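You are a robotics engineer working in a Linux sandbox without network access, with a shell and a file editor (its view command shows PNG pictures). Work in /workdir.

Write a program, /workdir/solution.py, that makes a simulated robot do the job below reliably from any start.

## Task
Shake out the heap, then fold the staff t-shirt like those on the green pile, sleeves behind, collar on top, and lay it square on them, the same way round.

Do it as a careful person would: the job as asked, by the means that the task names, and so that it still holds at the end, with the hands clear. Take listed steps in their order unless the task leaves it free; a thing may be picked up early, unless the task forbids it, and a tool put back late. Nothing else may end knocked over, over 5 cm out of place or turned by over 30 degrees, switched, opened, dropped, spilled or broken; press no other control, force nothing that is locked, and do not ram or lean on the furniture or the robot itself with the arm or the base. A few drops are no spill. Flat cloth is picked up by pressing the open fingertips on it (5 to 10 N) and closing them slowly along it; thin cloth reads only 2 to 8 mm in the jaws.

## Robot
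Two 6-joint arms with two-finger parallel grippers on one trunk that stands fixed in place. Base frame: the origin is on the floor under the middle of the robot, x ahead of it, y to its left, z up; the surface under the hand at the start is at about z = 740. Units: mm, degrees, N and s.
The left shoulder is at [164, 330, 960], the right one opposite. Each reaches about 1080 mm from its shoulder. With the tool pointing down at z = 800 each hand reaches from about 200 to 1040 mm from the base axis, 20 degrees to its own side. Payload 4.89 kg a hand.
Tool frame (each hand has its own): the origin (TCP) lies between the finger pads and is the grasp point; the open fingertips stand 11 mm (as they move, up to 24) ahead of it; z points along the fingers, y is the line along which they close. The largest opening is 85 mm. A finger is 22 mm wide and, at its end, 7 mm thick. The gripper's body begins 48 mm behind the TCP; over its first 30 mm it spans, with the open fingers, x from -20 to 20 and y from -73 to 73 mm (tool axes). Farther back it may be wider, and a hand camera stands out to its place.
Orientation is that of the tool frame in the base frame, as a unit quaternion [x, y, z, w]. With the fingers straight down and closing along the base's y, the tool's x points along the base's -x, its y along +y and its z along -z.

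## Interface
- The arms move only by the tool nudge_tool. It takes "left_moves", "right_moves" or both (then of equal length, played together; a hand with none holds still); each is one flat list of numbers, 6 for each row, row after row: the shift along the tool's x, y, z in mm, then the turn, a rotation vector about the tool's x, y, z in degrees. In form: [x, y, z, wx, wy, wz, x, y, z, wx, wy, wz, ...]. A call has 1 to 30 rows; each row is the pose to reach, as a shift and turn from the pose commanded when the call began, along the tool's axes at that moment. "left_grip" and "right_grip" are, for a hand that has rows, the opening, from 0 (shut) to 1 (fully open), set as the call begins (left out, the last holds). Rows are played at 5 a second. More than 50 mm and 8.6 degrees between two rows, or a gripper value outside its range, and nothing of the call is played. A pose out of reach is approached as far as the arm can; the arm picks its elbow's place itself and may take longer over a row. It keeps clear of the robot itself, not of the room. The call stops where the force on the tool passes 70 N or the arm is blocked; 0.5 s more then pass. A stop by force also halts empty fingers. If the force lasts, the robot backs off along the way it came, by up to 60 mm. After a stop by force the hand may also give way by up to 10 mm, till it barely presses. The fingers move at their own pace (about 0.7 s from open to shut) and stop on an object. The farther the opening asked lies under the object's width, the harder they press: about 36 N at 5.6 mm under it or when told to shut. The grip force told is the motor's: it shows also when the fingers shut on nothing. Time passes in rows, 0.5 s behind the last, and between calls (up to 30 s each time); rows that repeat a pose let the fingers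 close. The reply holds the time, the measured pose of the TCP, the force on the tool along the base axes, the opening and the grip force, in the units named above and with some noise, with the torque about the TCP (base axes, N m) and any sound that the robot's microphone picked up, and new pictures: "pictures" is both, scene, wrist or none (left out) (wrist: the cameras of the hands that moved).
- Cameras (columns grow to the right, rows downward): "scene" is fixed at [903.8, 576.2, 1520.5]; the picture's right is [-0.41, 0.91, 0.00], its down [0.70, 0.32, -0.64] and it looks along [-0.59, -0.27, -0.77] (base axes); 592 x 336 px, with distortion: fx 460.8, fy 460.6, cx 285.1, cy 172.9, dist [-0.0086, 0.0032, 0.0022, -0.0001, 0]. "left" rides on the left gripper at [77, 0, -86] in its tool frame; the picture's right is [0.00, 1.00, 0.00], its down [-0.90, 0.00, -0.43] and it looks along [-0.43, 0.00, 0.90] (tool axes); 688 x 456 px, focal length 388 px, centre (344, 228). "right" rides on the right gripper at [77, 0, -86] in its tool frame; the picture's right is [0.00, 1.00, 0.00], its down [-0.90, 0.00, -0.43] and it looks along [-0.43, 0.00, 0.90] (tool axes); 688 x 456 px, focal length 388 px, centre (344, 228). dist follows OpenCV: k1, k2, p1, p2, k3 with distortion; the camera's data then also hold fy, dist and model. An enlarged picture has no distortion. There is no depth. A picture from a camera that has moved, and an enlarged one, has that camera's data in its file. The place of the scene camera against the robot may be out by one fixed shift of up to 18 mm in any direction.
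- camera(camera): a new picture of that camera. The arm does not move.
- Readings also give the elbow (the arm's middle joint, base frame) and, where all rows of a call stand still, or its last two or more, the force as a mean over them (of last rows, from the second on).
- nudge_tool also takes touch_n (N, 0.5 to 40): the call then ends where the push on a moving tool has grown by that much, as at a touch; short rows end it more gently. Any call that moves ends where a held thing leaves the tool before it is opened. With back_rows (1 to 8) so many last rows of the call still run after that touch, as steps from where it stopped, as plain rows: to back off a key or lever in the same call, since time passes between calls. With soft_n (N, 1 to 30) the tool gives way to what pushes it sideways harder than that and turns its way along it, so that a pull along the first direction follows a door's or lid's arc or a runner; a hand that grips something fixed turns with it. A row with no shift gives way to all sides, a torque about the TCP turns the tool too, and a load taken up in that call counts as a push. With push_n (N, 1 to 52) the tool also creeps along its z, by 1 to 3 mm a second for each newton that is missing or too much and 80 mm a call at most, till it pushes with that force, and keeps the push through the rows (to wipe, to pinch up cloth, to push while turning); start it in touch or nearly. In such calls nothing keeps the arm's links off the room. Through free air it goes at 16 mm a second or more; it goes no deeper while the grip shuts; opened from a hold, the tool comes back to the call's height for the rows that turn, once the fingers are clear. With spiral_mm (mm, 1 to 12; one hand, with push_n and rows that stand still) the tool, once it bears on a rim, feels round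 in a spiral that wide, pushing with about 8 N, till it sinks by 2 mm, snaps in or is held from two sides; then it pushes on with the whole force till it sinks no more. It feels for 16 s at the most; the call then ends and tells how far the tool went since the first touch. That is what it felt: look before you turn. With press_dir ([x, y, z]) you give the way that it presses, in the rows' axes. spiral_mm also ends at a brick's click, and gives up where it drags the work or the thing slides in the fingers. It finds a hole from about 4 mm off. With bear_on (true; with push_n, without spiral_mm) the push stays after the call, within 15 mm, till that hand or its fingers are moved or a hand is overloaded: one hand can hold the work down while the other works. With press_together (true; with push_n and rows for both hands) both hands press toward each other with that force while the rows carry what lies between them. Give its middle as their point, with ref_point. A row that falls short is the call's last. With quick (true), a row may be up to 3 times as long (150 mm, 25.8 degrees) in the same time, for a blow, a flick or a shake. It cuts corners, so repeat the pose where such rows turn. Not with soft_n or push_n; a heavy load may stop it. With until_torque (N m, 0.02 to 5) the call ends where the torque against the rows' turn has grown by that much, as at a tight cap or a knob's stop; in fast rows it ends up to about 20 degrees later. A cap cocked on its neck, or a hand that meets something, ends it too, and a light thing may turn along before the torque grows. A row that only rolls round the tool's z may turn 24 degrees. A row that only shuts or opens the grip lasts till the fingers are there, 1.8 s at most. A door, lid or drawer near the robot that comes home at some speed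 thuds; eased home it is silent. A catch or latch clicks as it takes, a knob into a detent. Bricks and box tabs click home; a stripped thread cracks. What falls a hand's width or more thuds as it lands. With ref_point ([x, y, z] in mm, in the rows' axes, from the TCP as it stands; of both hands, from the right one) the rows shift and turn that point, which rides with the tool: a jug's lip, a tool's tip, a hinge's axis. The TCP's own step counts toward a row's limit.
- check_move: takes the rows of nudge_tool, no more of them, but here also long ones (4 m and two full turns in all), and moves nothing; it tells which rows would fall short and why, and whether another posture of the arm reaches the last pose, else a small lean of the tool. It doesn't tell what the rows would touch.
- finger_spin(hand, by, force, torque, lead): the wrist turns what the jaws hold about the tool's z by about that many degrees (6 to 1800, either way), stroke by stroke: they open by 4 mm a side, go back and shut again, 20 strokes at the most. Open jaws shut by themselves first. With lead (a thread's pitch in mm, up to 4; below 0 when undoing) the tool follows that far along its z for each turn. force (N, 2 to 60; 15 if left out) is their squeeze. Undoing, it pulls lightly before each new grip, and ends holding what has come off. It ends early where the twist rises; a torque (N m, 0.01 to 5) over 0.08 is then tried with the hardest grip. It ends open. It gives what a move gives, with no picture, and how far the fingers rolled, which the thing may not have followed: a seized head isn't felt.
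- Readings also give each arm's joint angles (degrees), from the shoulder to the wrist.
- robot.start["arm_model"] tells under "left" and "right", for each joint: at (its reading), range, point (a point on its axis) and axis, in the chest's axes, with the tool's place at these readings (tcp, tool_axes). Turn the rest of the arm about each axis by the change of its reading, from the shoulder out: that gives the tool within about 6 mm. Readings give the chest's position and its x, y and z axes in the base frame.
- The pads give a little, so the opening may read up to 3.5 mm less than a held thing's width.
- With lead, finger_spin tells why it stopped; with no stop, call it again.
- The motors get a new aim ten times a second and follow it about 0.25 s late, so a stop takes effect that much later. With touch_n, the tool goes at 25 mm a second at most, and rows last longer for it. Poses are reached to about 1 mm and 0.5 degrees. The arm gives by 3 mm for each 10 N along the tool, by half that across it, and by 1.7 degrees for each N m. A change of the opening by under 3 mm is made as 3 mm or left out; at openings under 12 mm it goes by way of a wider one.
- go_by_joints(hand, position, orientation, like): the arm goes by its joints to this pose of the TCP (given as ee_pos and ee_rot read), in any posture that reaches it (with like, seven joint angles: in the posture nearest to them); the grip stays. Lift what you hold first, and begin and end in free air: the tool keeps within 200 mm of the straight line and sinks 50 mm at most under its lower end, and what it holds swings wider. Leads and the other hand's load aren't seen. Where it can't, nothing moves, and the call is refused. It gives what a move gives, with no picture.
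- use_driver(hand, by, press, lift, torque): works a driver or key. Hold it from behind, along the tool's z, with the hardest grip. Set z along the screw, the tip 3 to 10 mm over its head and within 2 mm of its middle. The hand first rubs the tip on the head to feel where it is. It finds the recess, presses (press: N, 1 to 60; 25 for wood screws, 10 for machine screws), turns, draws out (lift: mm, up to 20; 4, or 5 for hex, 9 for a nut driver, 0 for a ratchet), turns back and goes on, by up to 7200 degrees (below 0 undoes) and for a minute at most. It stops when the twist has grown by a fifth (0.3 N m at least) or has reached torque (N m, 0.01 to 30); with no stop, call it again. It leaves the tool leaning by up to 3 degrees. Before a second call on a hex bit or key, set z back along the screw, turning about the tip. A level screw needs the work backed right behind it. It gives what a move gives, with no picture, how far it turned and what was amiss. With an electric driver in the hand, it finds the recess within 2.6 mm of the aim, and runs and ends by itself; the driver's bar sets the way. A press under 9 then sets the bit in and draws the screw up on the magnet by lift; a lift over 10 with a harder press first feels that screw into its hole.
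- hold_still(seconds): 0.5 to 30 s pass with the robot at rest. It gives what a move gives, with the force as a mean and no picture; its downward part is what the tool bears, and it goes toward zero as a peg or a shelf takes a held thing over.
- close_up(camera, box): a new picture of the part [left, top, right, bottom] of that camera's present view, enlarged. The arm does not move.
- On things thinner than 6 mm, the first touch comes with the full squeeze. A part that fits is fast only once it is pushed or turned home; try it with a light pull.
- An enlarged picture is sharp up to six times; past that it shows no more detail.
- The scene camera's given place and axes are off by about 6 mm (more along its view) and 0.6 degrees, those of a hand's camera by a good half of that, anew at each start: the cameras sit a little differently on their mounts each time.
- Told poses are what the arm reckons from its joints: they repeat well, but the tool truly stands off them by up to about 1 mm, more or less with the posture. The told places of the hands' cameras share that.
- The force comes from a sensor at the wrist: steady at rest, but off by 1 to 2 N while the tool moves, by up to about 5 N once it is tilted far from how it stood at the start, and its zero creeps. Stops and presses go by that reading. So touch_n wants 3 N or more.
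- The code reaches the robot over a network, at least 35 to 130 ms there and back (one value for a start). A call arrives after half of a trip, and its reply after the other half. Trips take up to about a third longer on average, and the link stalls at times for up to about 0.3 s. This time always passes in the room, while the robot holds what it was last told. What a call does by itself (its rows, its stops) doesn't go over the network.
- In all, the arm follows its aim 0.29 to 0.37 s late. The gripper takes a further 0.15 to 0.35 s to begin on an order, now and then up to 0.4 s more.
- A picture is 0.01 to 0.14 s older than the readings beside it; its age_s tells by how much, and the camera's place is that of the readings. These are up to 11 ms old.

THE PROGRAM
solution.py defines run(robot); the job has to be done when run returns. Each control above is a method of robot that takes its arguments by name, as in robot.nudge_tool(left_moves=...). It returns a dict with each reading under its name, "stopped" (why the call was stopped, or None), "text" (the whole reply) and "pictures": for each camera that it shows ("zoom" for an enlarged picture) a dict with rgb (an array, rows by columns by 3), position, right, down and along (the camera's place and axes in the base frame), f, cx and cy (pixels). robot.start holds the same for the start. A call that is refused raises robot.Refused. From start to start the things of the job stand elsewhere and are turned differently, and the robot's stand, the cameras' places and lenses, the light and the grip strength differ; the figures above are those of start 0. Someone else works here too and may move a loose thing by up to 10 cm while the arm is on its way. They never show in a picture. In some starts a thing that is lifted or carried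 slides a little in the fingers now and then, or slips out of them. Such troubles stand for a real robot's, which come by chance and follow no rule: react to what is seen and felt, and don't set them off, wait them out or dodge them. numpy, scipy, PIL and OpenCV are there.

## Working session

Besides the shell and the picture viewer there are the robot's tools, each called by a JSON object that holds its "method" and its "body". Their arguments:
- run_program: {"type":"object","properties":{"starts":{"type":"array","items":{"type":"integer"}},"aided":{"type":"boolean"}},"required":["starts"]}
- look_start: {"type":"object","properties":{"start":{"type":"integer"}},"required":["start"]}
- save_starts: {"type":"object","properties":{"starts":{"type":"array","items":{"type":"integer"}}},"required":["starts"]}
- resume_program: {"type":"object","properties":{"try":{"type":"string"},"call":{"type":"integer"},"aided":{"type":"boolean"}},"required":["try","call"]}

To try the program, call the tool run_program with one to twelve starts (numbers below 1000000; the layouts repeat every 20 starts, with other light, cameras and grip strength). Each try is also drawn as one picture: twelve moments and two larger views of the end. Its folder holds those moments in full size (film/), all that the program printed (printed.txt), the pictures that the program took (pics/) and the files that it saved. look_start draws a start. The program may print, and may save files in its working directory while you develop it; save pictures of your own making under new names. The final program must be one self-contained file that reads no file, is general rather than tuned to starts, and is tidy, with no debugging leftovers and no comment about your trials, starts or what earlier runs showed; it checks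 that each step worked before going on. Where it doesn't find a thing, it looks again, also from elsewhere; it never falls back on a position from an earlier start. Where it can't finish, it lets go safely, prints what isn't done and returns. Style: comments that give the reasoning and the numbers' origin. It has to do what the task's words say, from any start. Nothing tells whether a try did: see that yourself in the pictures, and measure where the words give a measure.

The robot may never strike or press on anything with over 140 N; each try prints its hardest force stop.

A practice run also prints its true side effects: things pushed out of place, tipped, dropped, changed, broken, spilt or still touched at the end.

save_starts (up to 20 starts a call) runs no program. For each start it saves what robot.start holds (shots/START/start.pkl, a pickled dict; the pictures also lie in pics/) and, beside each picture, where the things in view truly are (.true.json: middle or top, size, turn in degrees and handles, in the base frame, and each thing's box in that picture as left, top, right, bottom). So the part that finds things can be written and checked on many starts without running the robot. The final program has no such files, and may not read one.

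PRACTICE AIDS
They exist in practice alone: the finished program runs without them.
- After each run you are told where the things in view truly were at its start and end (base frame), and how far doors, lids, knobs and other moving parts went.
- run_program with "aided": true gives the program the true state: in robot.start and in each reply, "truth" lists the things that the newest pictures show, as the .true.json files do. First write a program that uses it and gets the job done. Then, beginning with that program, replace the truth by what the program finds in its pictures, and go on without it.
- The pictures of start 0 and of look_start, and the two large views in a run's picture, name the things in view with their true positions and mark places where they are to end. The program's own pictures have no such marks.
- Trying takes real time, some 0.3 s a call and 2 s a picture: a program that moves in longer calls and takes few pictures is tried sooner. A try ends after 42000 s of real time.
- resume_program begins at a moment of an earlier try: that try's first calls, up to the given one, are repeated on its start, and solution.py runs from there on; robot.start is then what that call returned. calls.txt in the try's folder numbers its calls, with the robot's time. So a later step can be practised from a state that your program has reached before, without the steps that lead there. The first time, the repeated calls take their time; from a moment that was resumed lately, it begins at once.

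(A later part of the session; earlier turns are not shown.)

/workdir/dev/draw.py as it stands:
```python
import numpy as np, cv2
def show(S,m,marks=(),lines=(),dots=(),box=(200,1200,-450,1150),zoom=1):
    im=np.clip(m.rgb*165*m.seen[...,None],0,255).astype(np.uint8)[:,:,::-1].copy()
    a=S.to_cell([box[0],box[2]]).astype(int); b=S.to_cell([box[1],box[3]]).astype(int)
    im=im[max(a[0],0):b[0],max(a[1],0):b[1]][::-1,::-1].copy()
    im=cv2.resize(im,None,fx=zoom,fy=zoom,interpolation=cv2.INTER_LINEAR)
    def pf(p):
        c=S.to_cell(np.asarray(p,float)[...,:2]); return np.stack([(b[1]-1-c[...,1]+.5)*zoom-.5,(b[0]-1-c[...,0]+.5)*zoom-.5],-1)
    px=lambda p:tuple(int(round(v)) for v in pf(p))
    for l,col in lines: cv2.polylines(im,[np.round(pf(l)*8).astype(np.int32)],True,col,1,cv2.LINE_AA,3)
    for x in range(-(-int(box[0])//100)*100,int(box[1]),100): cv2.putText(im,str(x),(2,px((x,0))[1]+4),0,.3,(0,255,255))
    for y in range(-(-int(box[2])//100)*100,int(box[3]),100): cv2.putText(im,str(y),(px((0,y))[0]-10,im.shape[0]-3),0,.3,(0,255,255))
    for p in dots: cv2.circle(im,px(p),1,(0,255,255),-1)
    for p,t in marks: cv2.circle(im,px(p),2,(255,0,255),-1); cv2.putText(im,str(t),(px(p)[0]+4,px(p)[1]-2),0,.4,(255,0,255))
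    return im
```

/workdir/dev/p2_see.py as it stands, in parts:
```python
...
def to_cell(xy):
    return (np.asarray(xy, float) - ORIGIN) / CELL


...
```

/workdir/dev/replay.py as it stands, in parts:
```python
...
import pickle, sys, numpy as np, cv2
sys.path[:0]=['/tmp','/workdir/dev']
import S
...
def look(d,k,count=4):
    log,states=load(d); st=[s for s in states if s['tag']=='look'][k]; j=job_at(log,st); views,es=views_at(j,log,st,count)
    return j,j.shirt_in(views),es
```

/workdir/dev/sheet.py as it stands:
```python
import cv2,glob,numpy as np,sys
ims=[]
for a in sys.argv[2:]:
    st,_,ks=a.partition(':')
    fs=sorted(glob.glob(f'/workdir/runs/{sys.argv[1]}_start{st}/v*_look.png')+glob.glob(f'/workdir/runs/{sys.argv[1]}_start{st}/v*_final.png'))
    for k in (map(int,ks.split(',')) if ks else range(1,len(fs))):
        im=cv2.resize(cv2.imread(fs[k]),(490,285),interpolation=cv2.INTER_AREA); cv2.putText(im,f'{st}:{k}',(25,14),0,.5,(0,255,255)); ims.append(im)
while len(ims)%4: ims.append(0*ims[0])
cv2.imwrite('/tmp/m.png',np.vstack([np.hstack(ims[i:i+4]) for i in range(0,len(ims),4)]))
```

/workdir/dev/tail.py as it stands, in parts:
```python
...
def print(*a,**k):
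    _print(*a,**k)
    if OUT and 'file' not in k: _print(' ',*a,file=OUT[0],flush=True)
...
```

View /tmp/m.png

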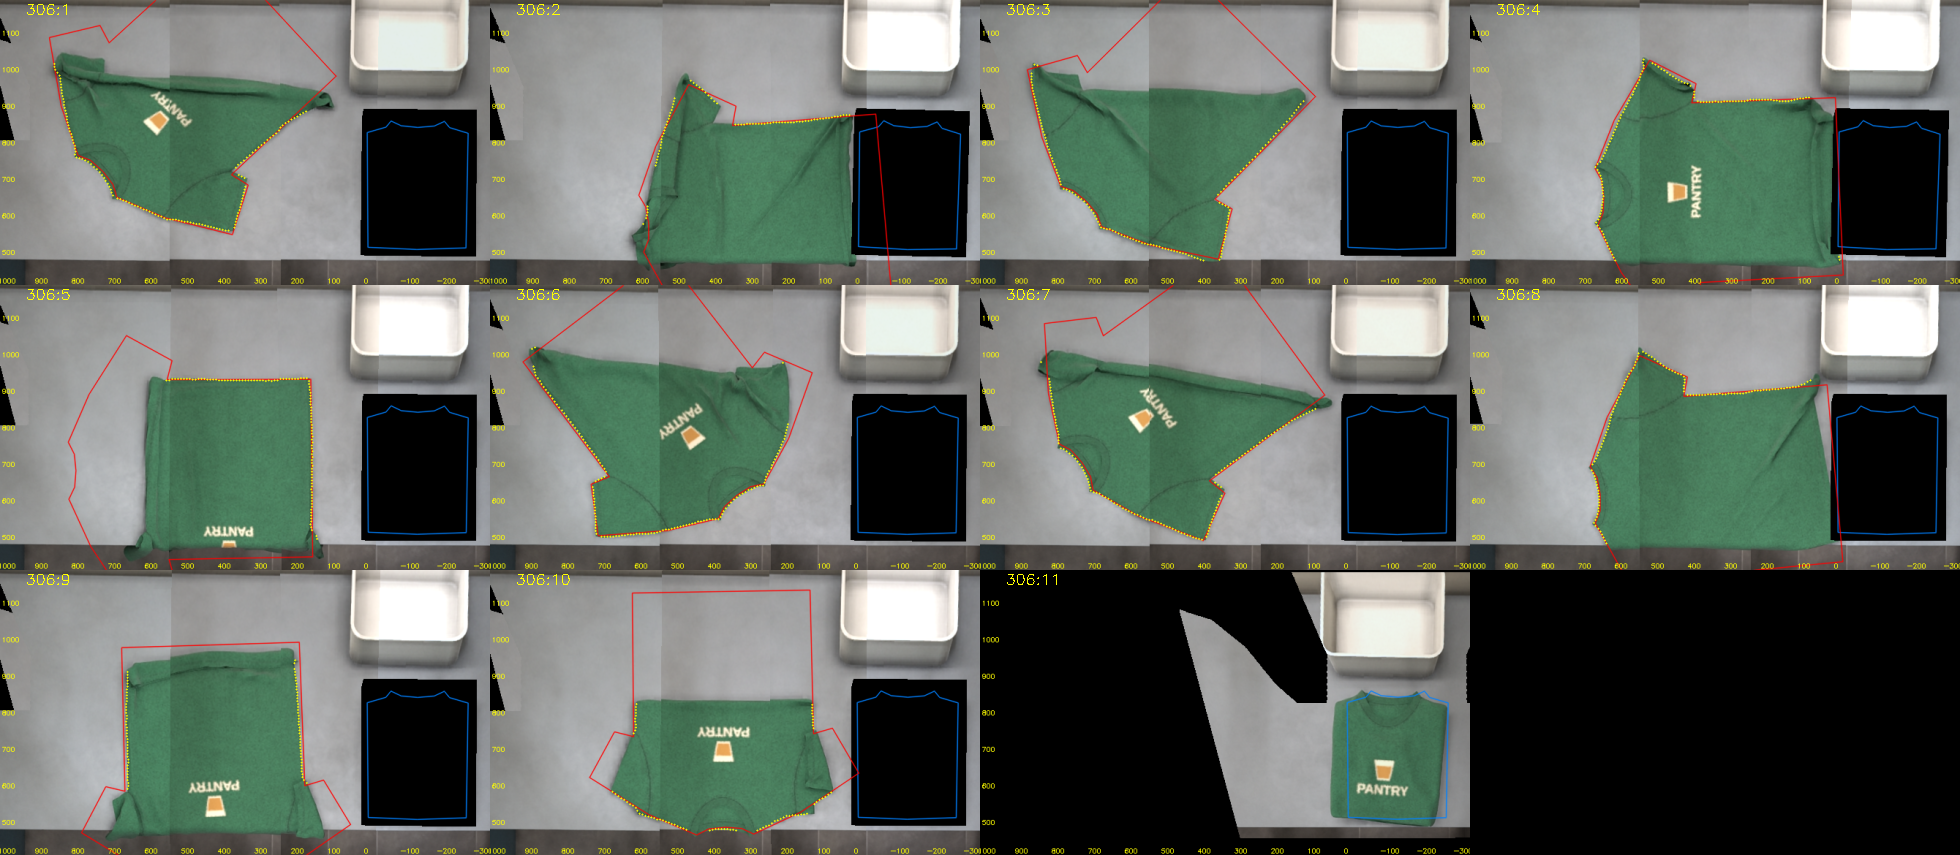

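```bash
cd /workdir; grep -n "order True" -A22 runs/024_start306/log.txt | cut -c1-250; grep -n "order True" -A12 runs/024_start301/log.txt | cut -c1-250; python dev/sheet.py 024 310
```

```text
151:  order True
152-[177 pinch 15] t=322.2 real=19198 l:[808, 229, 759] L0 F[-0.2, 0.2, 1.0] w85.1 r:[561, 228, 758] L4 F[0.2, -1.0, 0.2] w85.1
153-[178 pinch 6] t=328.9 real=19825 l:[807, 228, 769] L0 F[-2.9, 0.8, 8.0] w7.6 r:[562, 228, 768] L4 F[4.5, -0.5, 9.2] w7.6
154-[179 pinch 1] t=329.8 real=19950 l:[806, 230, 784] L0 F[-2.2, -0.1, -0.2] w7.6 r:[561, 229, 784] L4 F[2.8, -0.9, -0.3] w7.2
155-[180 lay_on_pile 30] t=336.5 real=20382 l:[525, -290, 1067] L55 F[10.0, 1.4, -1.3] w6.8 r:[774, -291, 1075] L42 F[-3.7, 0.8, -1.7] w7.2
156-[181 lay_on_pile 13] t=339.8 real=20567 l:[528, 3, 806] L56 F[7.1, 2.0, 1.1] w6.8 r:[773, -4, 814] L30 F[-2.4, 0.5, 1.6] w7.2
157-[182 lay_on_pile 9] t=342.3 real=20679 l:[527, 52, 884] L56 F[4.9, 1.4, -1.7] w19.6 r:[768, 44, 893] L30 F[0.9, 0.5, -1.3] w20.0
158-[183 lay_on_pile 22] t=347.5 real=20784 l:[562, 764, 1246] L0 F[-0.2, 0.6, 0.4] w29.5 r:[527, -248, 893] L0 F[0.2, -1.0, -0.4] w30.1
159-  done: lay_on_pile t=348
160-[184 look_from 6] t=349.7 real=20802 l:[638, 270, 1254] L8 F[-0.2, 0.2, 0.1] w85.1 r:[643, -125, 1255] L8 F[0.0, -0.9, -0.6] w85.1
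161-  final: [-134. -168.]..[181. 199.] shift [39.  1.] turn -4.1
162-  flaws: ['it overhangs the pile by 41 mm', "it lies 39 mm off the pile's middle"]
163-[188 pinch 12] t=353.3 real=20852 l:[559, -35, 814] L0 F[-0.4, 0.3, 1.5] w42.5 r:[562, -244, 1244] L0 F[-0.3, -0.5, -0.7] w85.1
164-[189 pinch 8] t=355.6 real=20992 l:[559, -35, 853] L0 F[0.1, -0.1, -0.4] w4.9 r:[562, -244, 1244] L0 F[-0.1, -0.4, -0.8] w85.1
165-[190 draw_out 22] t=360.7 real=21208 l:[602, 128, 1582] L56 F[-2.1, 0.9, -1.3] w4.0 r:[562, -243, 1245] L0 F[-0.4, -1.0, -0.2] w85.1
166-[191 draw_out 12] t=364.1 real=21283 l:[891, 918, 818] L20 F[-1.4, 0.6, 0.1] w4.0 r:[597, 128, 1202] L10 F[0.3, -0.4, -2.0] w85.1
167-  tail length 364
168-[193 release 6] t=366.4 real=21349 l:[893, 913, 920] L20 F[-1.8, 0.1, 0.9] w36.0 r:[597, 126, 1203] L10 F[0.6, -0.4, -1.2] w85.1
169-[194 pinch 11] t=369.3 real=21416 l:[741, 596, 766] L1 F[-1.3, 1.0, 14.9] w42.8 r:[561, -244, 1245] L0 F[-0.2, -0.7, -0.3] w85.1
170-[195 pinch 8] t=372.1 real=21524 l:[741, 594, 798] L0 F[-0.6, 0.4, -0.2] w2.9 r:[562, -243, 1244] L0 F[0.3, -0.6, -0.7] w85.1
171-[196 draw_out 14] t=375.7 real=21603 l:[600, 132, 1587] L56 F[-1.9, 0.7, -1.1] w2.9 r:[562, -243, 1244] L0 F[0.1, -0.3, -0.7] w85.1
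172-[197 draw_out 12] t=379.1 real=21686 l:[893, 918, 821] L20 F[-1.2, 0.5, 1.2] w2.9 r:[597, 126, 1202] L10 F[0.4, -1.3, -0.7] w85.1
173-  tail length 546
76:  order True
77-[90 pinch 16] t=151.5 real=8707 l:[556, 206, 762] L20 F[1.1, 0.3, -0.8] w85.1 r:[791, 206, 761] L20 F[-0.3, -0.3, 1.4] w85.1
78-[91 pinch 6] t=155.6 real=9279 l:[556, 206, 770] L21 F[2.2, 1.0, 9.3] w7.2 r:[790, 207, 770] L20 F[-0.7, 1.6, 8.3] w8.5
79-[92 pinch 1] t=156.6 real=9385 l:[555, 204, 787] L19 F[0.8, 0.0, -1.1] w7.2 r:[793, 205, 786] L20 F[-1.7, 0.0, 0.5] w7.9
80-[93 lay_on_pile 30] t=163.7 real=10289 l:[709, -310, 1069] L56 F[0.3, -0.7, -0.4] w7.2 r:[470, -311, 1071] L56 F[-0.1, -2.1, 0.2] w7.2
81-[94 lay_on_pile 13] t=167.1 real=10728 l:[708, -18, 806] L56 F[0.2, 0.2, 2.1] w7.2 r:[468, -20, 807] L56 F[-0.6, -1.9, 1.8] w7.2
82-[95 lay_on_pile 9] t=169.7 real=11126 l:[708, 28, 890] L42 F[1.2, 0.2, -0.3] w20.0 r:[467, 30, 887] L56 F[-1.3, -2.2, 0.6] w20.0
83-[96 lay_on_pile 22] t=174.9 real=11530 l:[512, 744, 1245] L0 F[0.1, 0.0, -0.4] w30.1 r:[472, -271, 892] L0 F[0.3, -0.4, -0.1] w30.1
84-  done: lay_on_pile t=175
85-[97 look_from 6] t=177.0 real=11591 l:[584, 250, 1254] L8 F[-0.8, 0.1, -0.8] w84.8 r:[586, -148, 1256] L8 F[0.3, -0.9, 0.1] w85.1
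86-  final: [-146. -161.]..[152. 184.] shift [15.  5.] turn -3.2
87-  flaws: []
88-  undone: []
```

View /tmp/m.png

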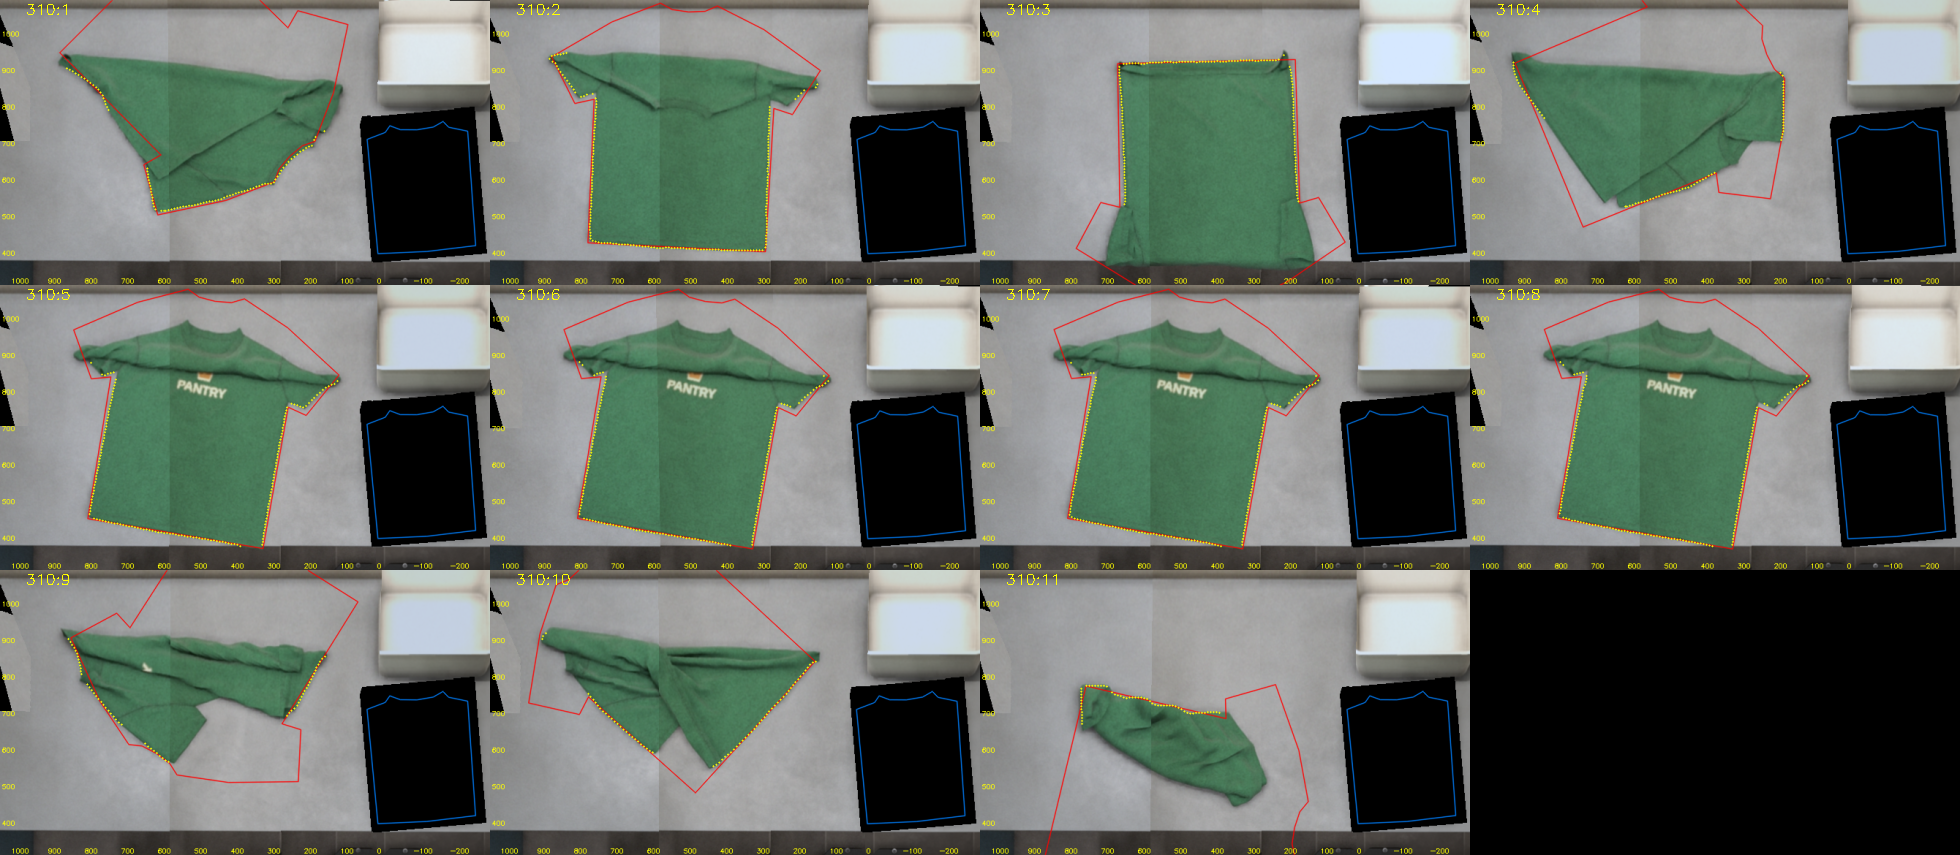

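```bash
cd /workdir; python dev/sheet.py 024 313 319:1,2,3,4,5,6,7; cp /tmp/m.png /tmp/m1.png; python dev/sheet.py 024 300:1,2,3,4 301:2,3,4 303:1,2,4 307:1,2,3,4 308:1,2,4,5 314:2,3; cp /tmp/m.png /tmp/m2.png
```

```text
(no output)
```

View /tmp/m1.png

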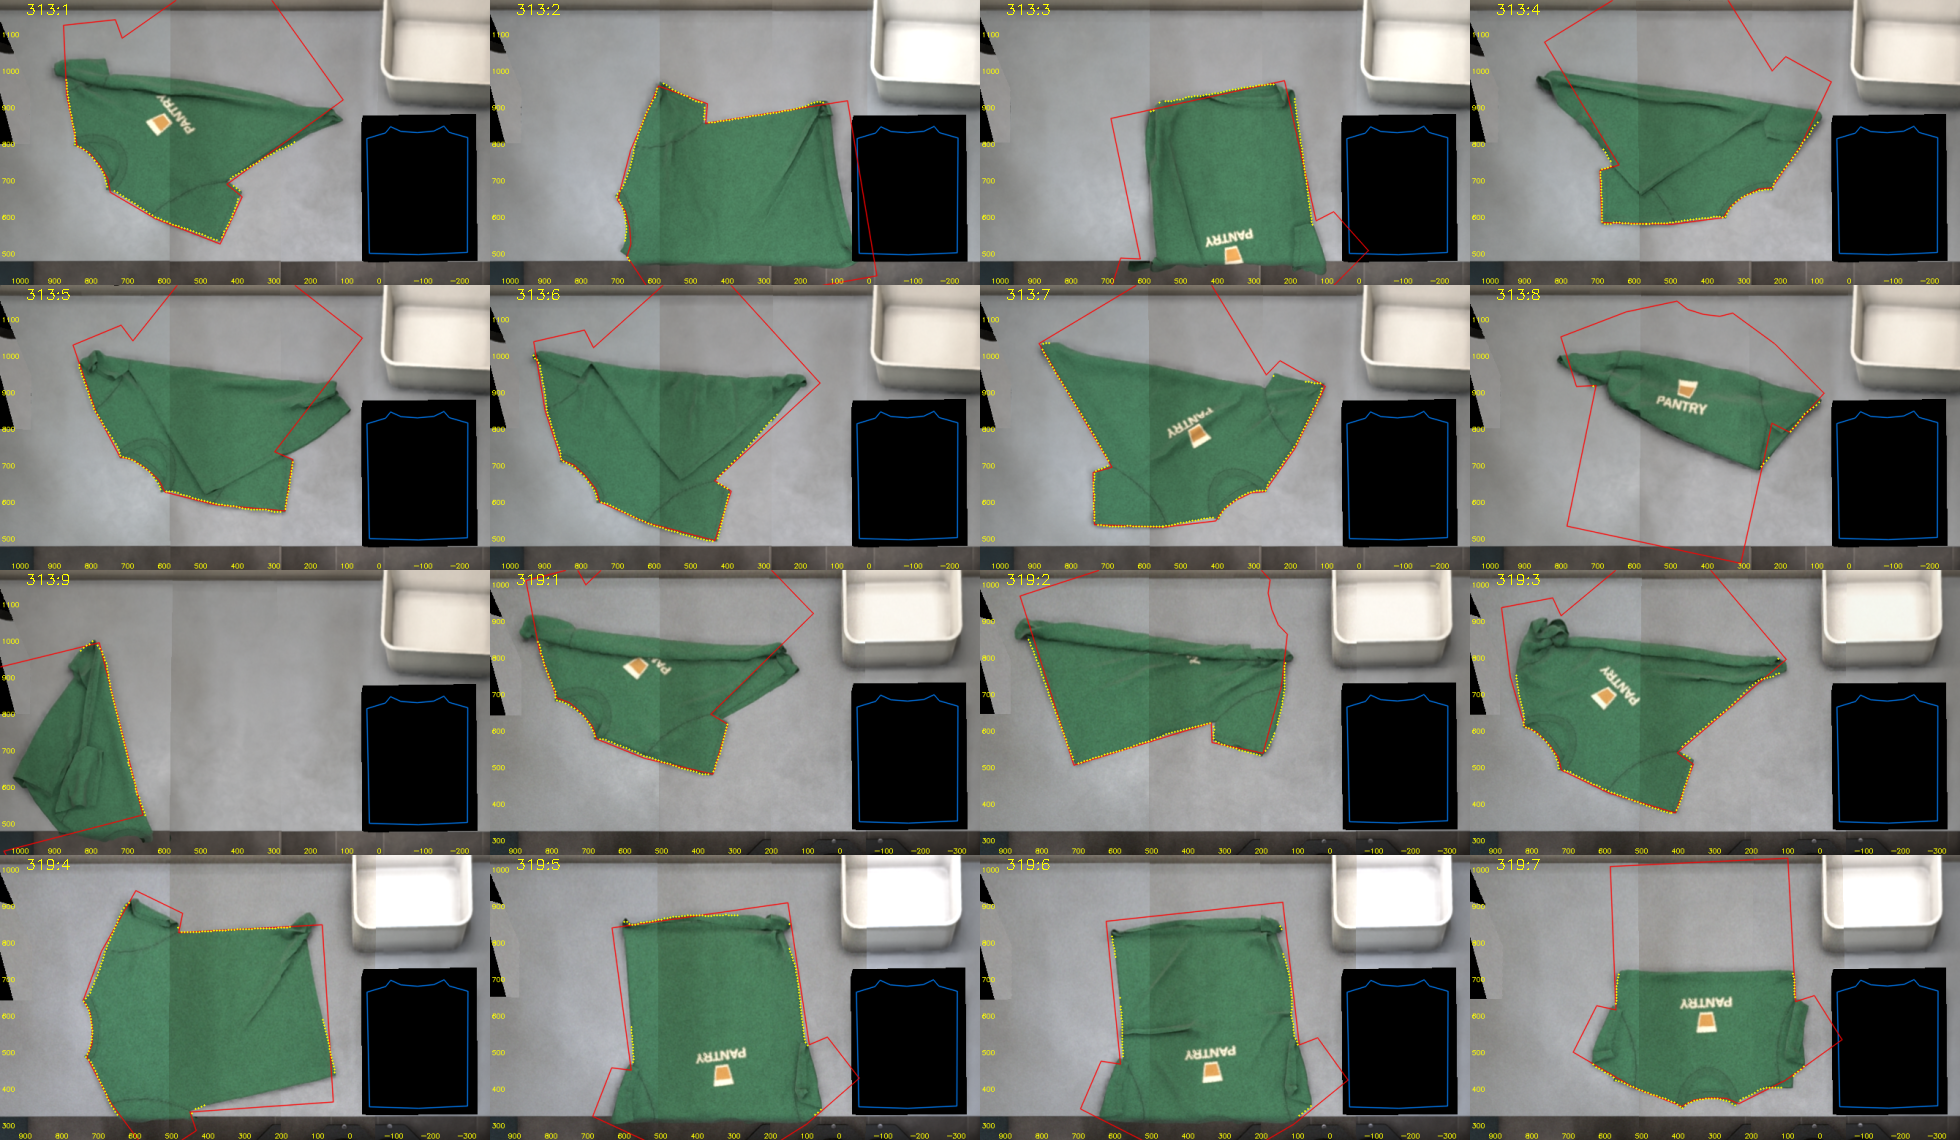

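View /tmp/m2.png

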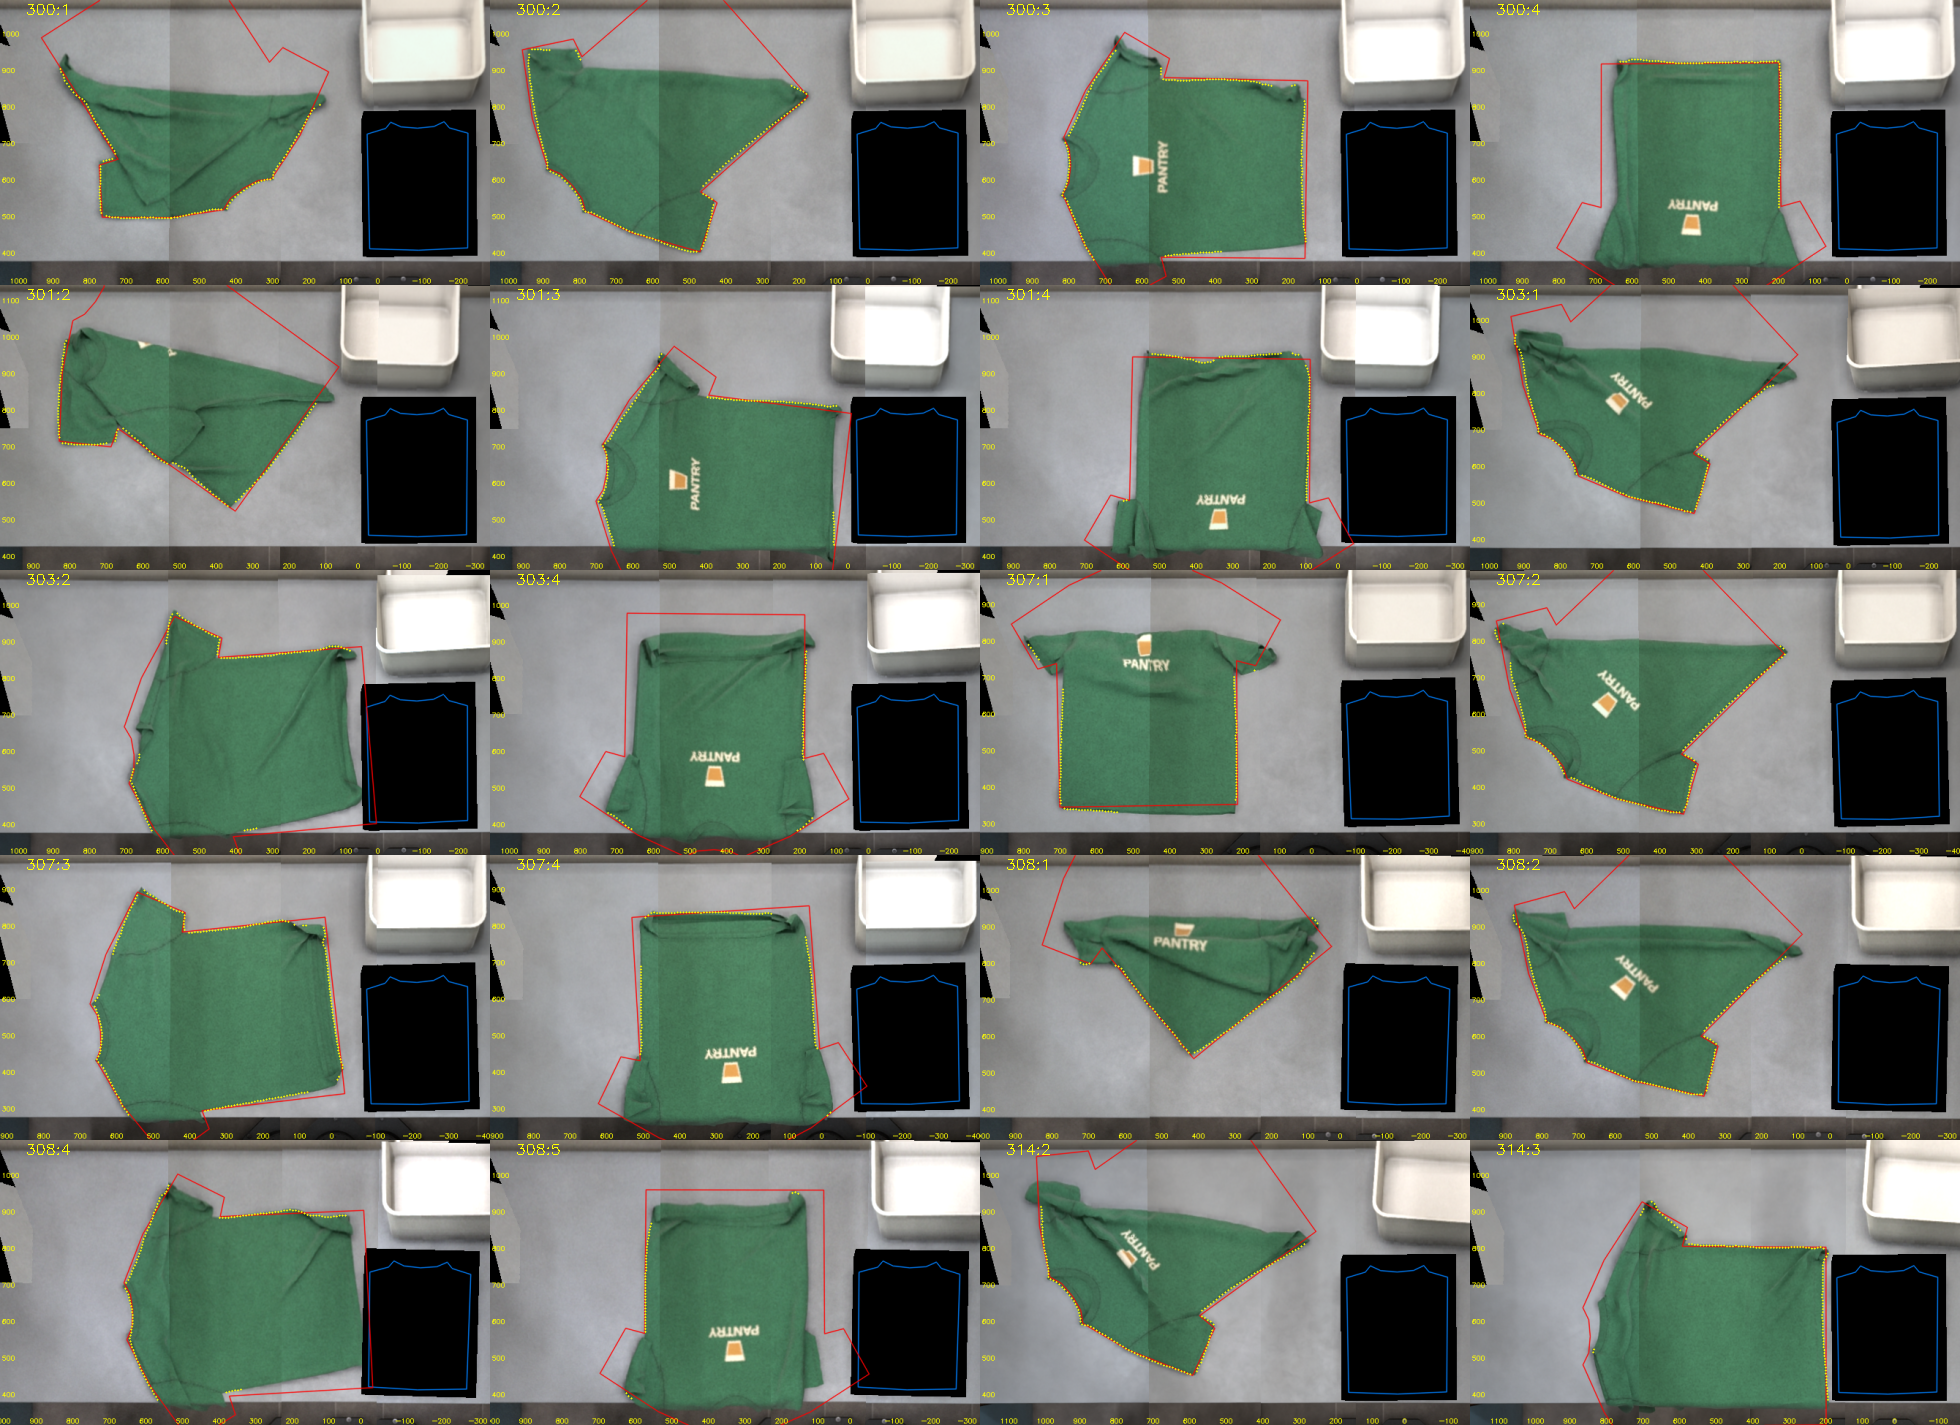

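```bash
cd /workdir; python - <<'EOF'
import glob,re
for d in sorted(glob.glob('runs/024_start*')):
    L=open(d+'/log.txt').read().split('\n')
    for i,l in enumerate(L):
        if 'came up empty' in l or 'slipped' in l:
            print(d[-3:],l.strip())
            for m in L[i-4:i]:
                if m.startswith('[') or m.startswith('    '): print('     ',re.sub(r' real=\d+','',m)[:230])
EOF
python - <<'EOF'
import glob,re,numpy as np
rows=[]
for d in sorted(glob.glob('/workdir/runs/024_start*')):
    L=[l for l in open(d+'/log.txt').read().split('\n') if l.startswith('[')]
    pat=r'([lr]):\[(.*?)\] L(\d+) F\[(.*?)\] w([\d.]+)'
    for a,b,c in zip(L,L[1:],L[2:]):
        if ' pinch ' in a and ' pinch ' in b:
            A,B=re.findall(pat,a),re.findall(pat,b)
            for x,y in zip(A,B):
                z=eval(x[1])[2]
                if z<800 and 40<float(x[4])<50: rows.append((d[-3:],x[0],float(x[4]),int(x[2]),eval(x[3])[2],float(y[4]),c.split()[1]))
for w in (42,46):
    R=[r for r in rows if abs(r[2]-w)<2]
    print(w,len(R),'empty',[r for r in R if r[5]<.8])
    print('   force',np.percentile([r[4] for r in R],[5,25,50,75,95]),'width',np.percentile([r[5] for r in R],[5,25,50,75,95]))
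print([r for r in rows if r[2]>44])
EOF
```

```text
301 Setback: a pinch came up empty
      [18 look_from 4] t=19.9 l:[538, 86, 1265] L8 F[-0.4, 0.4, -0.7] w85.1 r:[537, -152, 1263] L8 F[0.1, -0.6, 0.1] w85.1
      [20 pinch 11] t=23.3 l:[781, 254, 762] L0 F[-1.2, 0.0, 1.5] w41.6 r:[514, -264, 1244] L0 F[-0.4, -0.1, 0.6] w85.1
      [21 pinch 8] t=25.7 l:[781, 254, 799] L0 F[-0.3, 0.2, -0.4] w0.0 r:[514, -264, 1244] L0 F[0.3, -0.4, 0.3] w85.1
303 Setback: a pinch came up empty
      [50 look_from 4] t=88.7 l:[491, 140, 1266] L8 F[-0.1, 0.2, -0.1] w85.2 r:[493, -101, 1264] L8 F[-0.2, -0.7, 0.3] w85.2
      [52 pinch 15] t=94.1 l:[472, 83, 766] L0 F[0.8, 0.4, 9.3] w43.2 r:[856, 106, 766] L24 F[0.0, -0.9, 2.9] w42.3
      [53 pinch 8] t=97.2 l:[471, 83, 800] L0 F[0.1, 0.4, -0.7] w0.0 r:[856, 106, 804] L24 F[-0.5, -0.2, -0.8] w5.3
306 Setback: a pinch came up empty
      [203 draw_out 12] t=395.4 l:[894, 916, 822] L20 F[-1.5, 0.3, 0.1] w2.0 r:[597, 127, 1203] L10 F[0.4, -0.6, -0.8] w85.1
      [205 pinch 11] t=399.4 l:[893, 916, 823] L20 F[-1.1, 0.2, 0.6] w2.0 r:[615, 327, 765] L8 F[-1.0, -1.8, 6.8] w42.8
      [206 pinch 8] t=402.3 l:[893, 917, 823] L20 F[-1.2, 0.5, 0.7] w2.0 r:[615, 327, 800] L8 F[0.1, -1.1, -0.8] w0.0
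308 Setback: a pinch came up empty
      [58 pinch 13] t=100.2 l:[460, 371, 764] L0 F[-1.0, -0.3, 7.0] w42.9 r:[831, 111, 764] L16 F[-1.5, -0.6, 3.2] w41.7
      [59 pinch 8] t=103.3 l:[460, 371, 800] L0 F[-0.3, -0.3, -0.1] w0.0 r:[832, 111, 801] L16 F[-0.2, 0.2, -0.5] w4.5
310 Setback: a pinch came up empty
      [190 draw_out 12] t=367.9 l:[794, 954, 827] L10 F[0.3, -0.3, 0.6] w3.5 r:[502, 162, 1203] L0 F[-1.2, 0.5, 0.1] w84.7
      [192 pinch 10] t=371.0 l:[796, 953, 826] L10 F[0.5, -0.4, 0.0] w3.5 r:[523, 320, 764] L0 F[-0.5, -0.4, 9.3] w42.9
      [193 pinch 8] t=374.0 l:[796, 953, 826] L10 F[0.3, -0.1, 0.2] w3.5 r:[523, 320, 798] L0 F[0.3, 0.3, -0.2] w0.0
313 Setback: the cloth slipped out
      [180 hang 10] t=354.4 l:[430, 777, 1262] L0 F[0.6, -2.0, -0.9] w4.5 r:[429, 149, 1264] L0 F[0.4, 1.5, -0.2] w4.8
      [181 hang 15] t=356.7 l:[431, 805, 1261] L0 F[0.7, -0.7, -2.3] w4.5 r:[430, 121, 1263] L0 F[0.4, 0.1, 0.1] w2.7
           stopped in row 9 (right hand): the force on the tool changed by as much as was asked; the commanded pose now lies on the row's line, as far along as the tool got ["stopped in row 9 (right hand): the force on the tool changed 
      [183 drag 16] t=360.8 l:[960, 793, 794] L20 F[-1.5, -1.4, -0.2] w4.5 r:[850, 110, 794] L20 F[-0.3, -1.5, -0.2] w0.0
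314 Setback: a pinch came up empty
      [18 look_from 4] t=20.7 l:[490, 267, 1265] L8 F[-0.3, 0.2, -0.5] w85.1 r:[488, 25, 1263] L8 F[0.0, 0.1, 0.8] w85.1
      [20 pinch 11] t=24.1 l:[735, 393, 762] L0 F[-0.9, -0.3, 2.7] w42.4 r:[466, -82, 1244] L0 F[0.3, 0.1, 0.2] w85.1
      [21 pinch 8] t=26.4 l:[735, 393, 799] L0 F[0.0, 0.0, -1.0] w0.0 r:[466, -82, 1244] L0 F[0.5, 0.1, -0.1] w85.1
314 Setback: a pinch came up empty
      [76 pinch 12] t=126.0 l:[537, 624, 764] L0 F[-0.3, 0.0, 8.1] w46.7 r:[608, 209, 764] L0 F[-0.9, -0.9, 6.4] w46.7
      [77 pinch 8] t=128.9 l:[537, 623, 799] L0 F[0.0, 0.1, -0.2] w4.5 r:[608, 209, 799] L0 F[-0.2, 0.0, 0.1] w0.0
315 Setback: a pinch came up empty
      [52 pinch 12] t=85.2 l:[746, 153, 763] L0 F[0.0, 0.1, 3.6] w42.2 r:[300, 138, 764] L8 F[0.7, 0.0, 3.1] w42.9
      [53 pinch 8] t=88.1 l:[745, 153, 800] L0 F[-0.2, -0.3, -1.1] w3.0 r:[300, 138, 802] L8 F[0.2, 0.6, 0.1] w0.0
315 Setback: a pinch came up empty
      [77 pinch 14] t=124.2 l:[501, 606, 763] L0 F[0.3, -0.2, 7.3] w46.7 r:[502, 172, 763] L0 F[0.0, -0.5, 3.8] w46.4
      [78 pinch 8] t=127.1 l:[500, 606, 800] L0 F[0.0, -0.6, -1.2] w4.2 r:[502, 172, 800] L0 F[0.0, 0.9, -1.1] w0.0
315 Setback: a pinch came up empty
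      [88 pinch 13] t=140.5 l:[502, 611, 764] L0 F[-0.3, -0.5, 7.7] w46.7 r:[497, 174, 763] L0 F[-0.8, 0.5, 4.0] w46.0
      [89 pinch 8] t=143.4 l:[501, 610, 799] L0 F[0.4, -0.7, -1.2] w4.2 r:[497, 174, 799] L0 F[-0.1, 0.0, -0.8] w0.0
319 Setback: a pinch came up empty
      [104 pinch 14] t=183.4 l:[553, 561, 763] L0 F[-1.9, -1.1, 13.1] w46.9 r:[606, 135, 764] L0 F[-1.3, -1.1, 6.7] w46.2
      [105 pinch 8] t=186.3 l:[553, 561, 797] L0 F[0.0, -0.5, -0.1] w4.1 r:[606, 135, 799] L0 F[-0.5, -0.2, -0.9] w0.0
42 139 empty [('301', 'l', 41.6, 0, 1.5, 0.0, 'put_down'), ('303', 'l', 43.2, 0, 9.3, 0.0, 'release'), ('308', 'l', 42.9, 0, 7.0, 0.0, 'release'), ('310', 'r', 42.9, 0, 9.3, 0.0, 'put_down'), ('314', 'l', 42.4, 0, 2.7, 0.0, 'put_down'), ('315', 'r', 42.9, 8, 3.1, 0.0, 'release')]
   force [ 2.88  4.75  6.6   8.75 12.27] width [1.5  3.45 4.   4.8  6.5 ]
46 30 empty [('314', 'r', 46.7, 0, 6.4, 0.0, 'release'), ('315', 'r', 46.4, 0, 3.8, 0.0, 'release'), ('315', 'r', 46.0, 0, 4.0, 0.0, 'release'), ('319', 'r', 46.2, 0, 6.7, 0.0, 'release')]
   force [ 3.89   5.825  6.8    8.25  12.74 ] width [0.    3.425 3.85  4.2   4.61 ]
[('300', 'l', 46.8, 0, 14.0, 4.7, 'hang'), ('300', 'r', 46.1, 0, 5.9, 3.6, 'hang'), ('301', 'l', 46.8, 0, 5.9, 3.6, 'hang'), ('301', 'r', 46.4, 0, 4.1, 2.9, 'hang'), ('303', 'l', 47.3, 0, 12.3, 3.6, 'hang'), ('303', 'r', 46.4, 0, 5.9, 3.6, 'hang'), ('306', 'l', 46.1, 0, 3.4, 4.0, 'hang'), ('306', 'r', 46.4, 0, 6.2, 4.0, 'hang'), ('307', 'l', 46.4, 0, 11.7, 4.0, 'hang'), ('307', 'r', 46.4, 0, 5.0, 3.5, 'hang'), ('308', 'l', 45.9, 0, 8.5, 4.8, 'hang'), ('308', 'r', 46.5, 0, 10.0, 4.5, 'hang'), ('314', 'l', 46.7, 0, 8.1, 4.5, 'release'), ('314', 'r', 46.7, 0, 6.4, 0.0, 'release'), ('314', 'l', 46.7, 0, 10.8, 4.0, 'hang'), ('314', 'r', 46.7, 0, 8.3, 4.5, 'hang'),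 ('315', 'l', 46.7, 0, 7.3, 4.2, 'release'), ('315', 'r', 46.4, 0, 3.8, 0.0, 'release'), ('315', 'l', 46.7, 0, 7.7, 4.2, 'release'), ('315', 'r', 46.0, 0, 4.0, 0.0, 'release'), ('315', 'l', 46.4, 0, 7.4, 4.2, 'hang'), ('315', 'r', 46.0, 0, 5.8, 3.4, 'hang'), ('315', 'l', 46.4, 0, 4.9, 4.2, 'hang'), ('315', 'r', 46.7, 0, 7.1, 3.4, 'hang'), ('317', 'l', 46.4, 0, 6.9, 3.6, 'hang'), ('317', 'r', 46.4, 0, 6.1, 3.2, 'hang'), ('319', 'l', 46.9, 0, 13.1, 4.1, 'release'), ('319', 'r', 46.2, 0, 6.7, 0.0, 'release'), ('319', 'l', 46.2, 0, 4.5, 4.1, 'hang'), ('319', 'r', 46.9, 0, 7.8, 3.7, 'hang')]
```

```bash
cd /workdir; cat > /tmp/e.py <<'EOF'
import sys,glob; sys.path[:0]=['/workdir/dev','/tmp']
from replay import *
cases=[(319,5,(606,135)),(315,4,(502,172)),(315,5,(497,174)),(314,4,(608,209)),(303,2,(472,83)),(308,2,(460,371)),(315,2,(300,138)),(301,0,(781,254)),(314,0,(735,393))]
ims=[]
for st,k,p in cases:
    pair=[]
    for kk in (k,k+1):
        j,sh,es=look(f'/workdir/runs/024_start{st}',kk,4)
        c=S.to_cell(p).round().astype(int); im=(sh.chart.rgb[c[0]-45:c[0]+45,c[1]-45:c[1]+45,::-1]*190).clip(0,255).astype(np.uint8)
        im=cv2.resize(im,None,fx=3.5,fy=3.5,interpolation=cv2.INTER_CUBIC); cv2.circle(im,(159,159),3,(0,0,255),-1); cv2.circle(im,(159,159),19,(0,0,255),1)
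        im=im[::-1,::-1].copy(); cv2.putText(im,f'{st}:{kk}',(5,15),0,.5,(0,255,255)); pair.append(im)
    ims.append(np.hstack(pair))
cv2.imwrite('/tmp/m.png',np.vstack([np.hstack(ims[i:i+3]) for i in (0,3,6)]))
EOF
python /tmp/e.py
```

```text
(no output)
```

View /tmp/m.png

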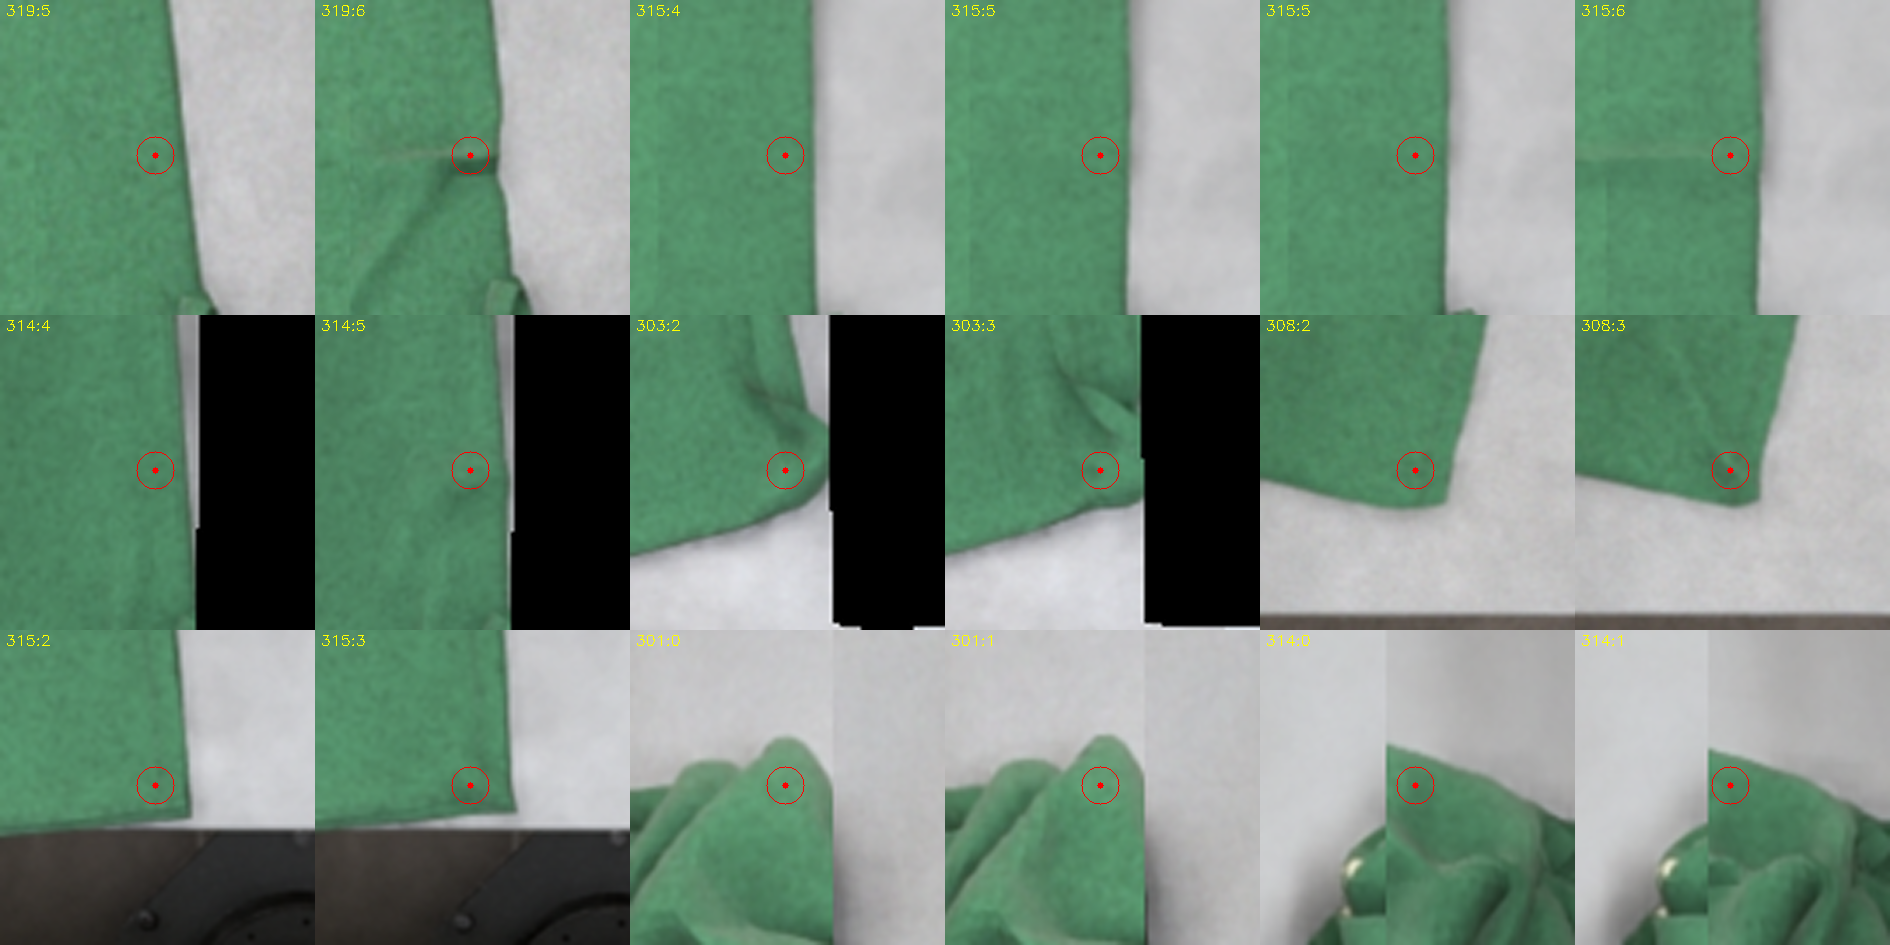

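```bash
cd /workdir; cat > /tmp/t.py <<'EOF'
import cv2,glob,numpy as np,re,sys
ims=[]
for d in sorted(glob.glob('/workdir/runs/024_start*')):
    fs=sorted(glob.glob(d+'/v*.png')); lens=re.findall(r'tail length (\d+)',open(d+'/log.txt').read()); n=0; k=-1
    for i,f in enumerate(fs):
        if 'look' in f or 'final' in f: k+=1
        if 'tail' in f:
            L=lens[n]; n+=1
            if i+1<len(fs) and 'look' in fs[i+1]:
                a=cv2.resize(cv2.imread(f),(490,285),interpolation=cv2.INTER_AREA)[70:285,60:360]; b=cv2.resize(cv2.imread(fs[i+1]),(490,285),interpolation=cv2.INTER_AREA)[50:265,20:380]
                b=cv2.resize(b,(180,108),interpolation=cv2.INTER_AREA); a=np.hstack([a,np.zeros((215,90,3),np.uint8)]); a[:108,-180:]=b
                cv2.putText(a,f'{d[-3:]}:{k+1} {L}',(5,14),0,.5,(0,255,255)); ims.append(a)
while len(ims)%5: ims.append(0*ims[0])
cv2.imwrite('/tmp/m.png',np.vstack([np.hstack(ims[i:i+5]) for i in range(0,len(ims),5)]))
EOF
python /tmp/t.py
```

```text
(no output)
```

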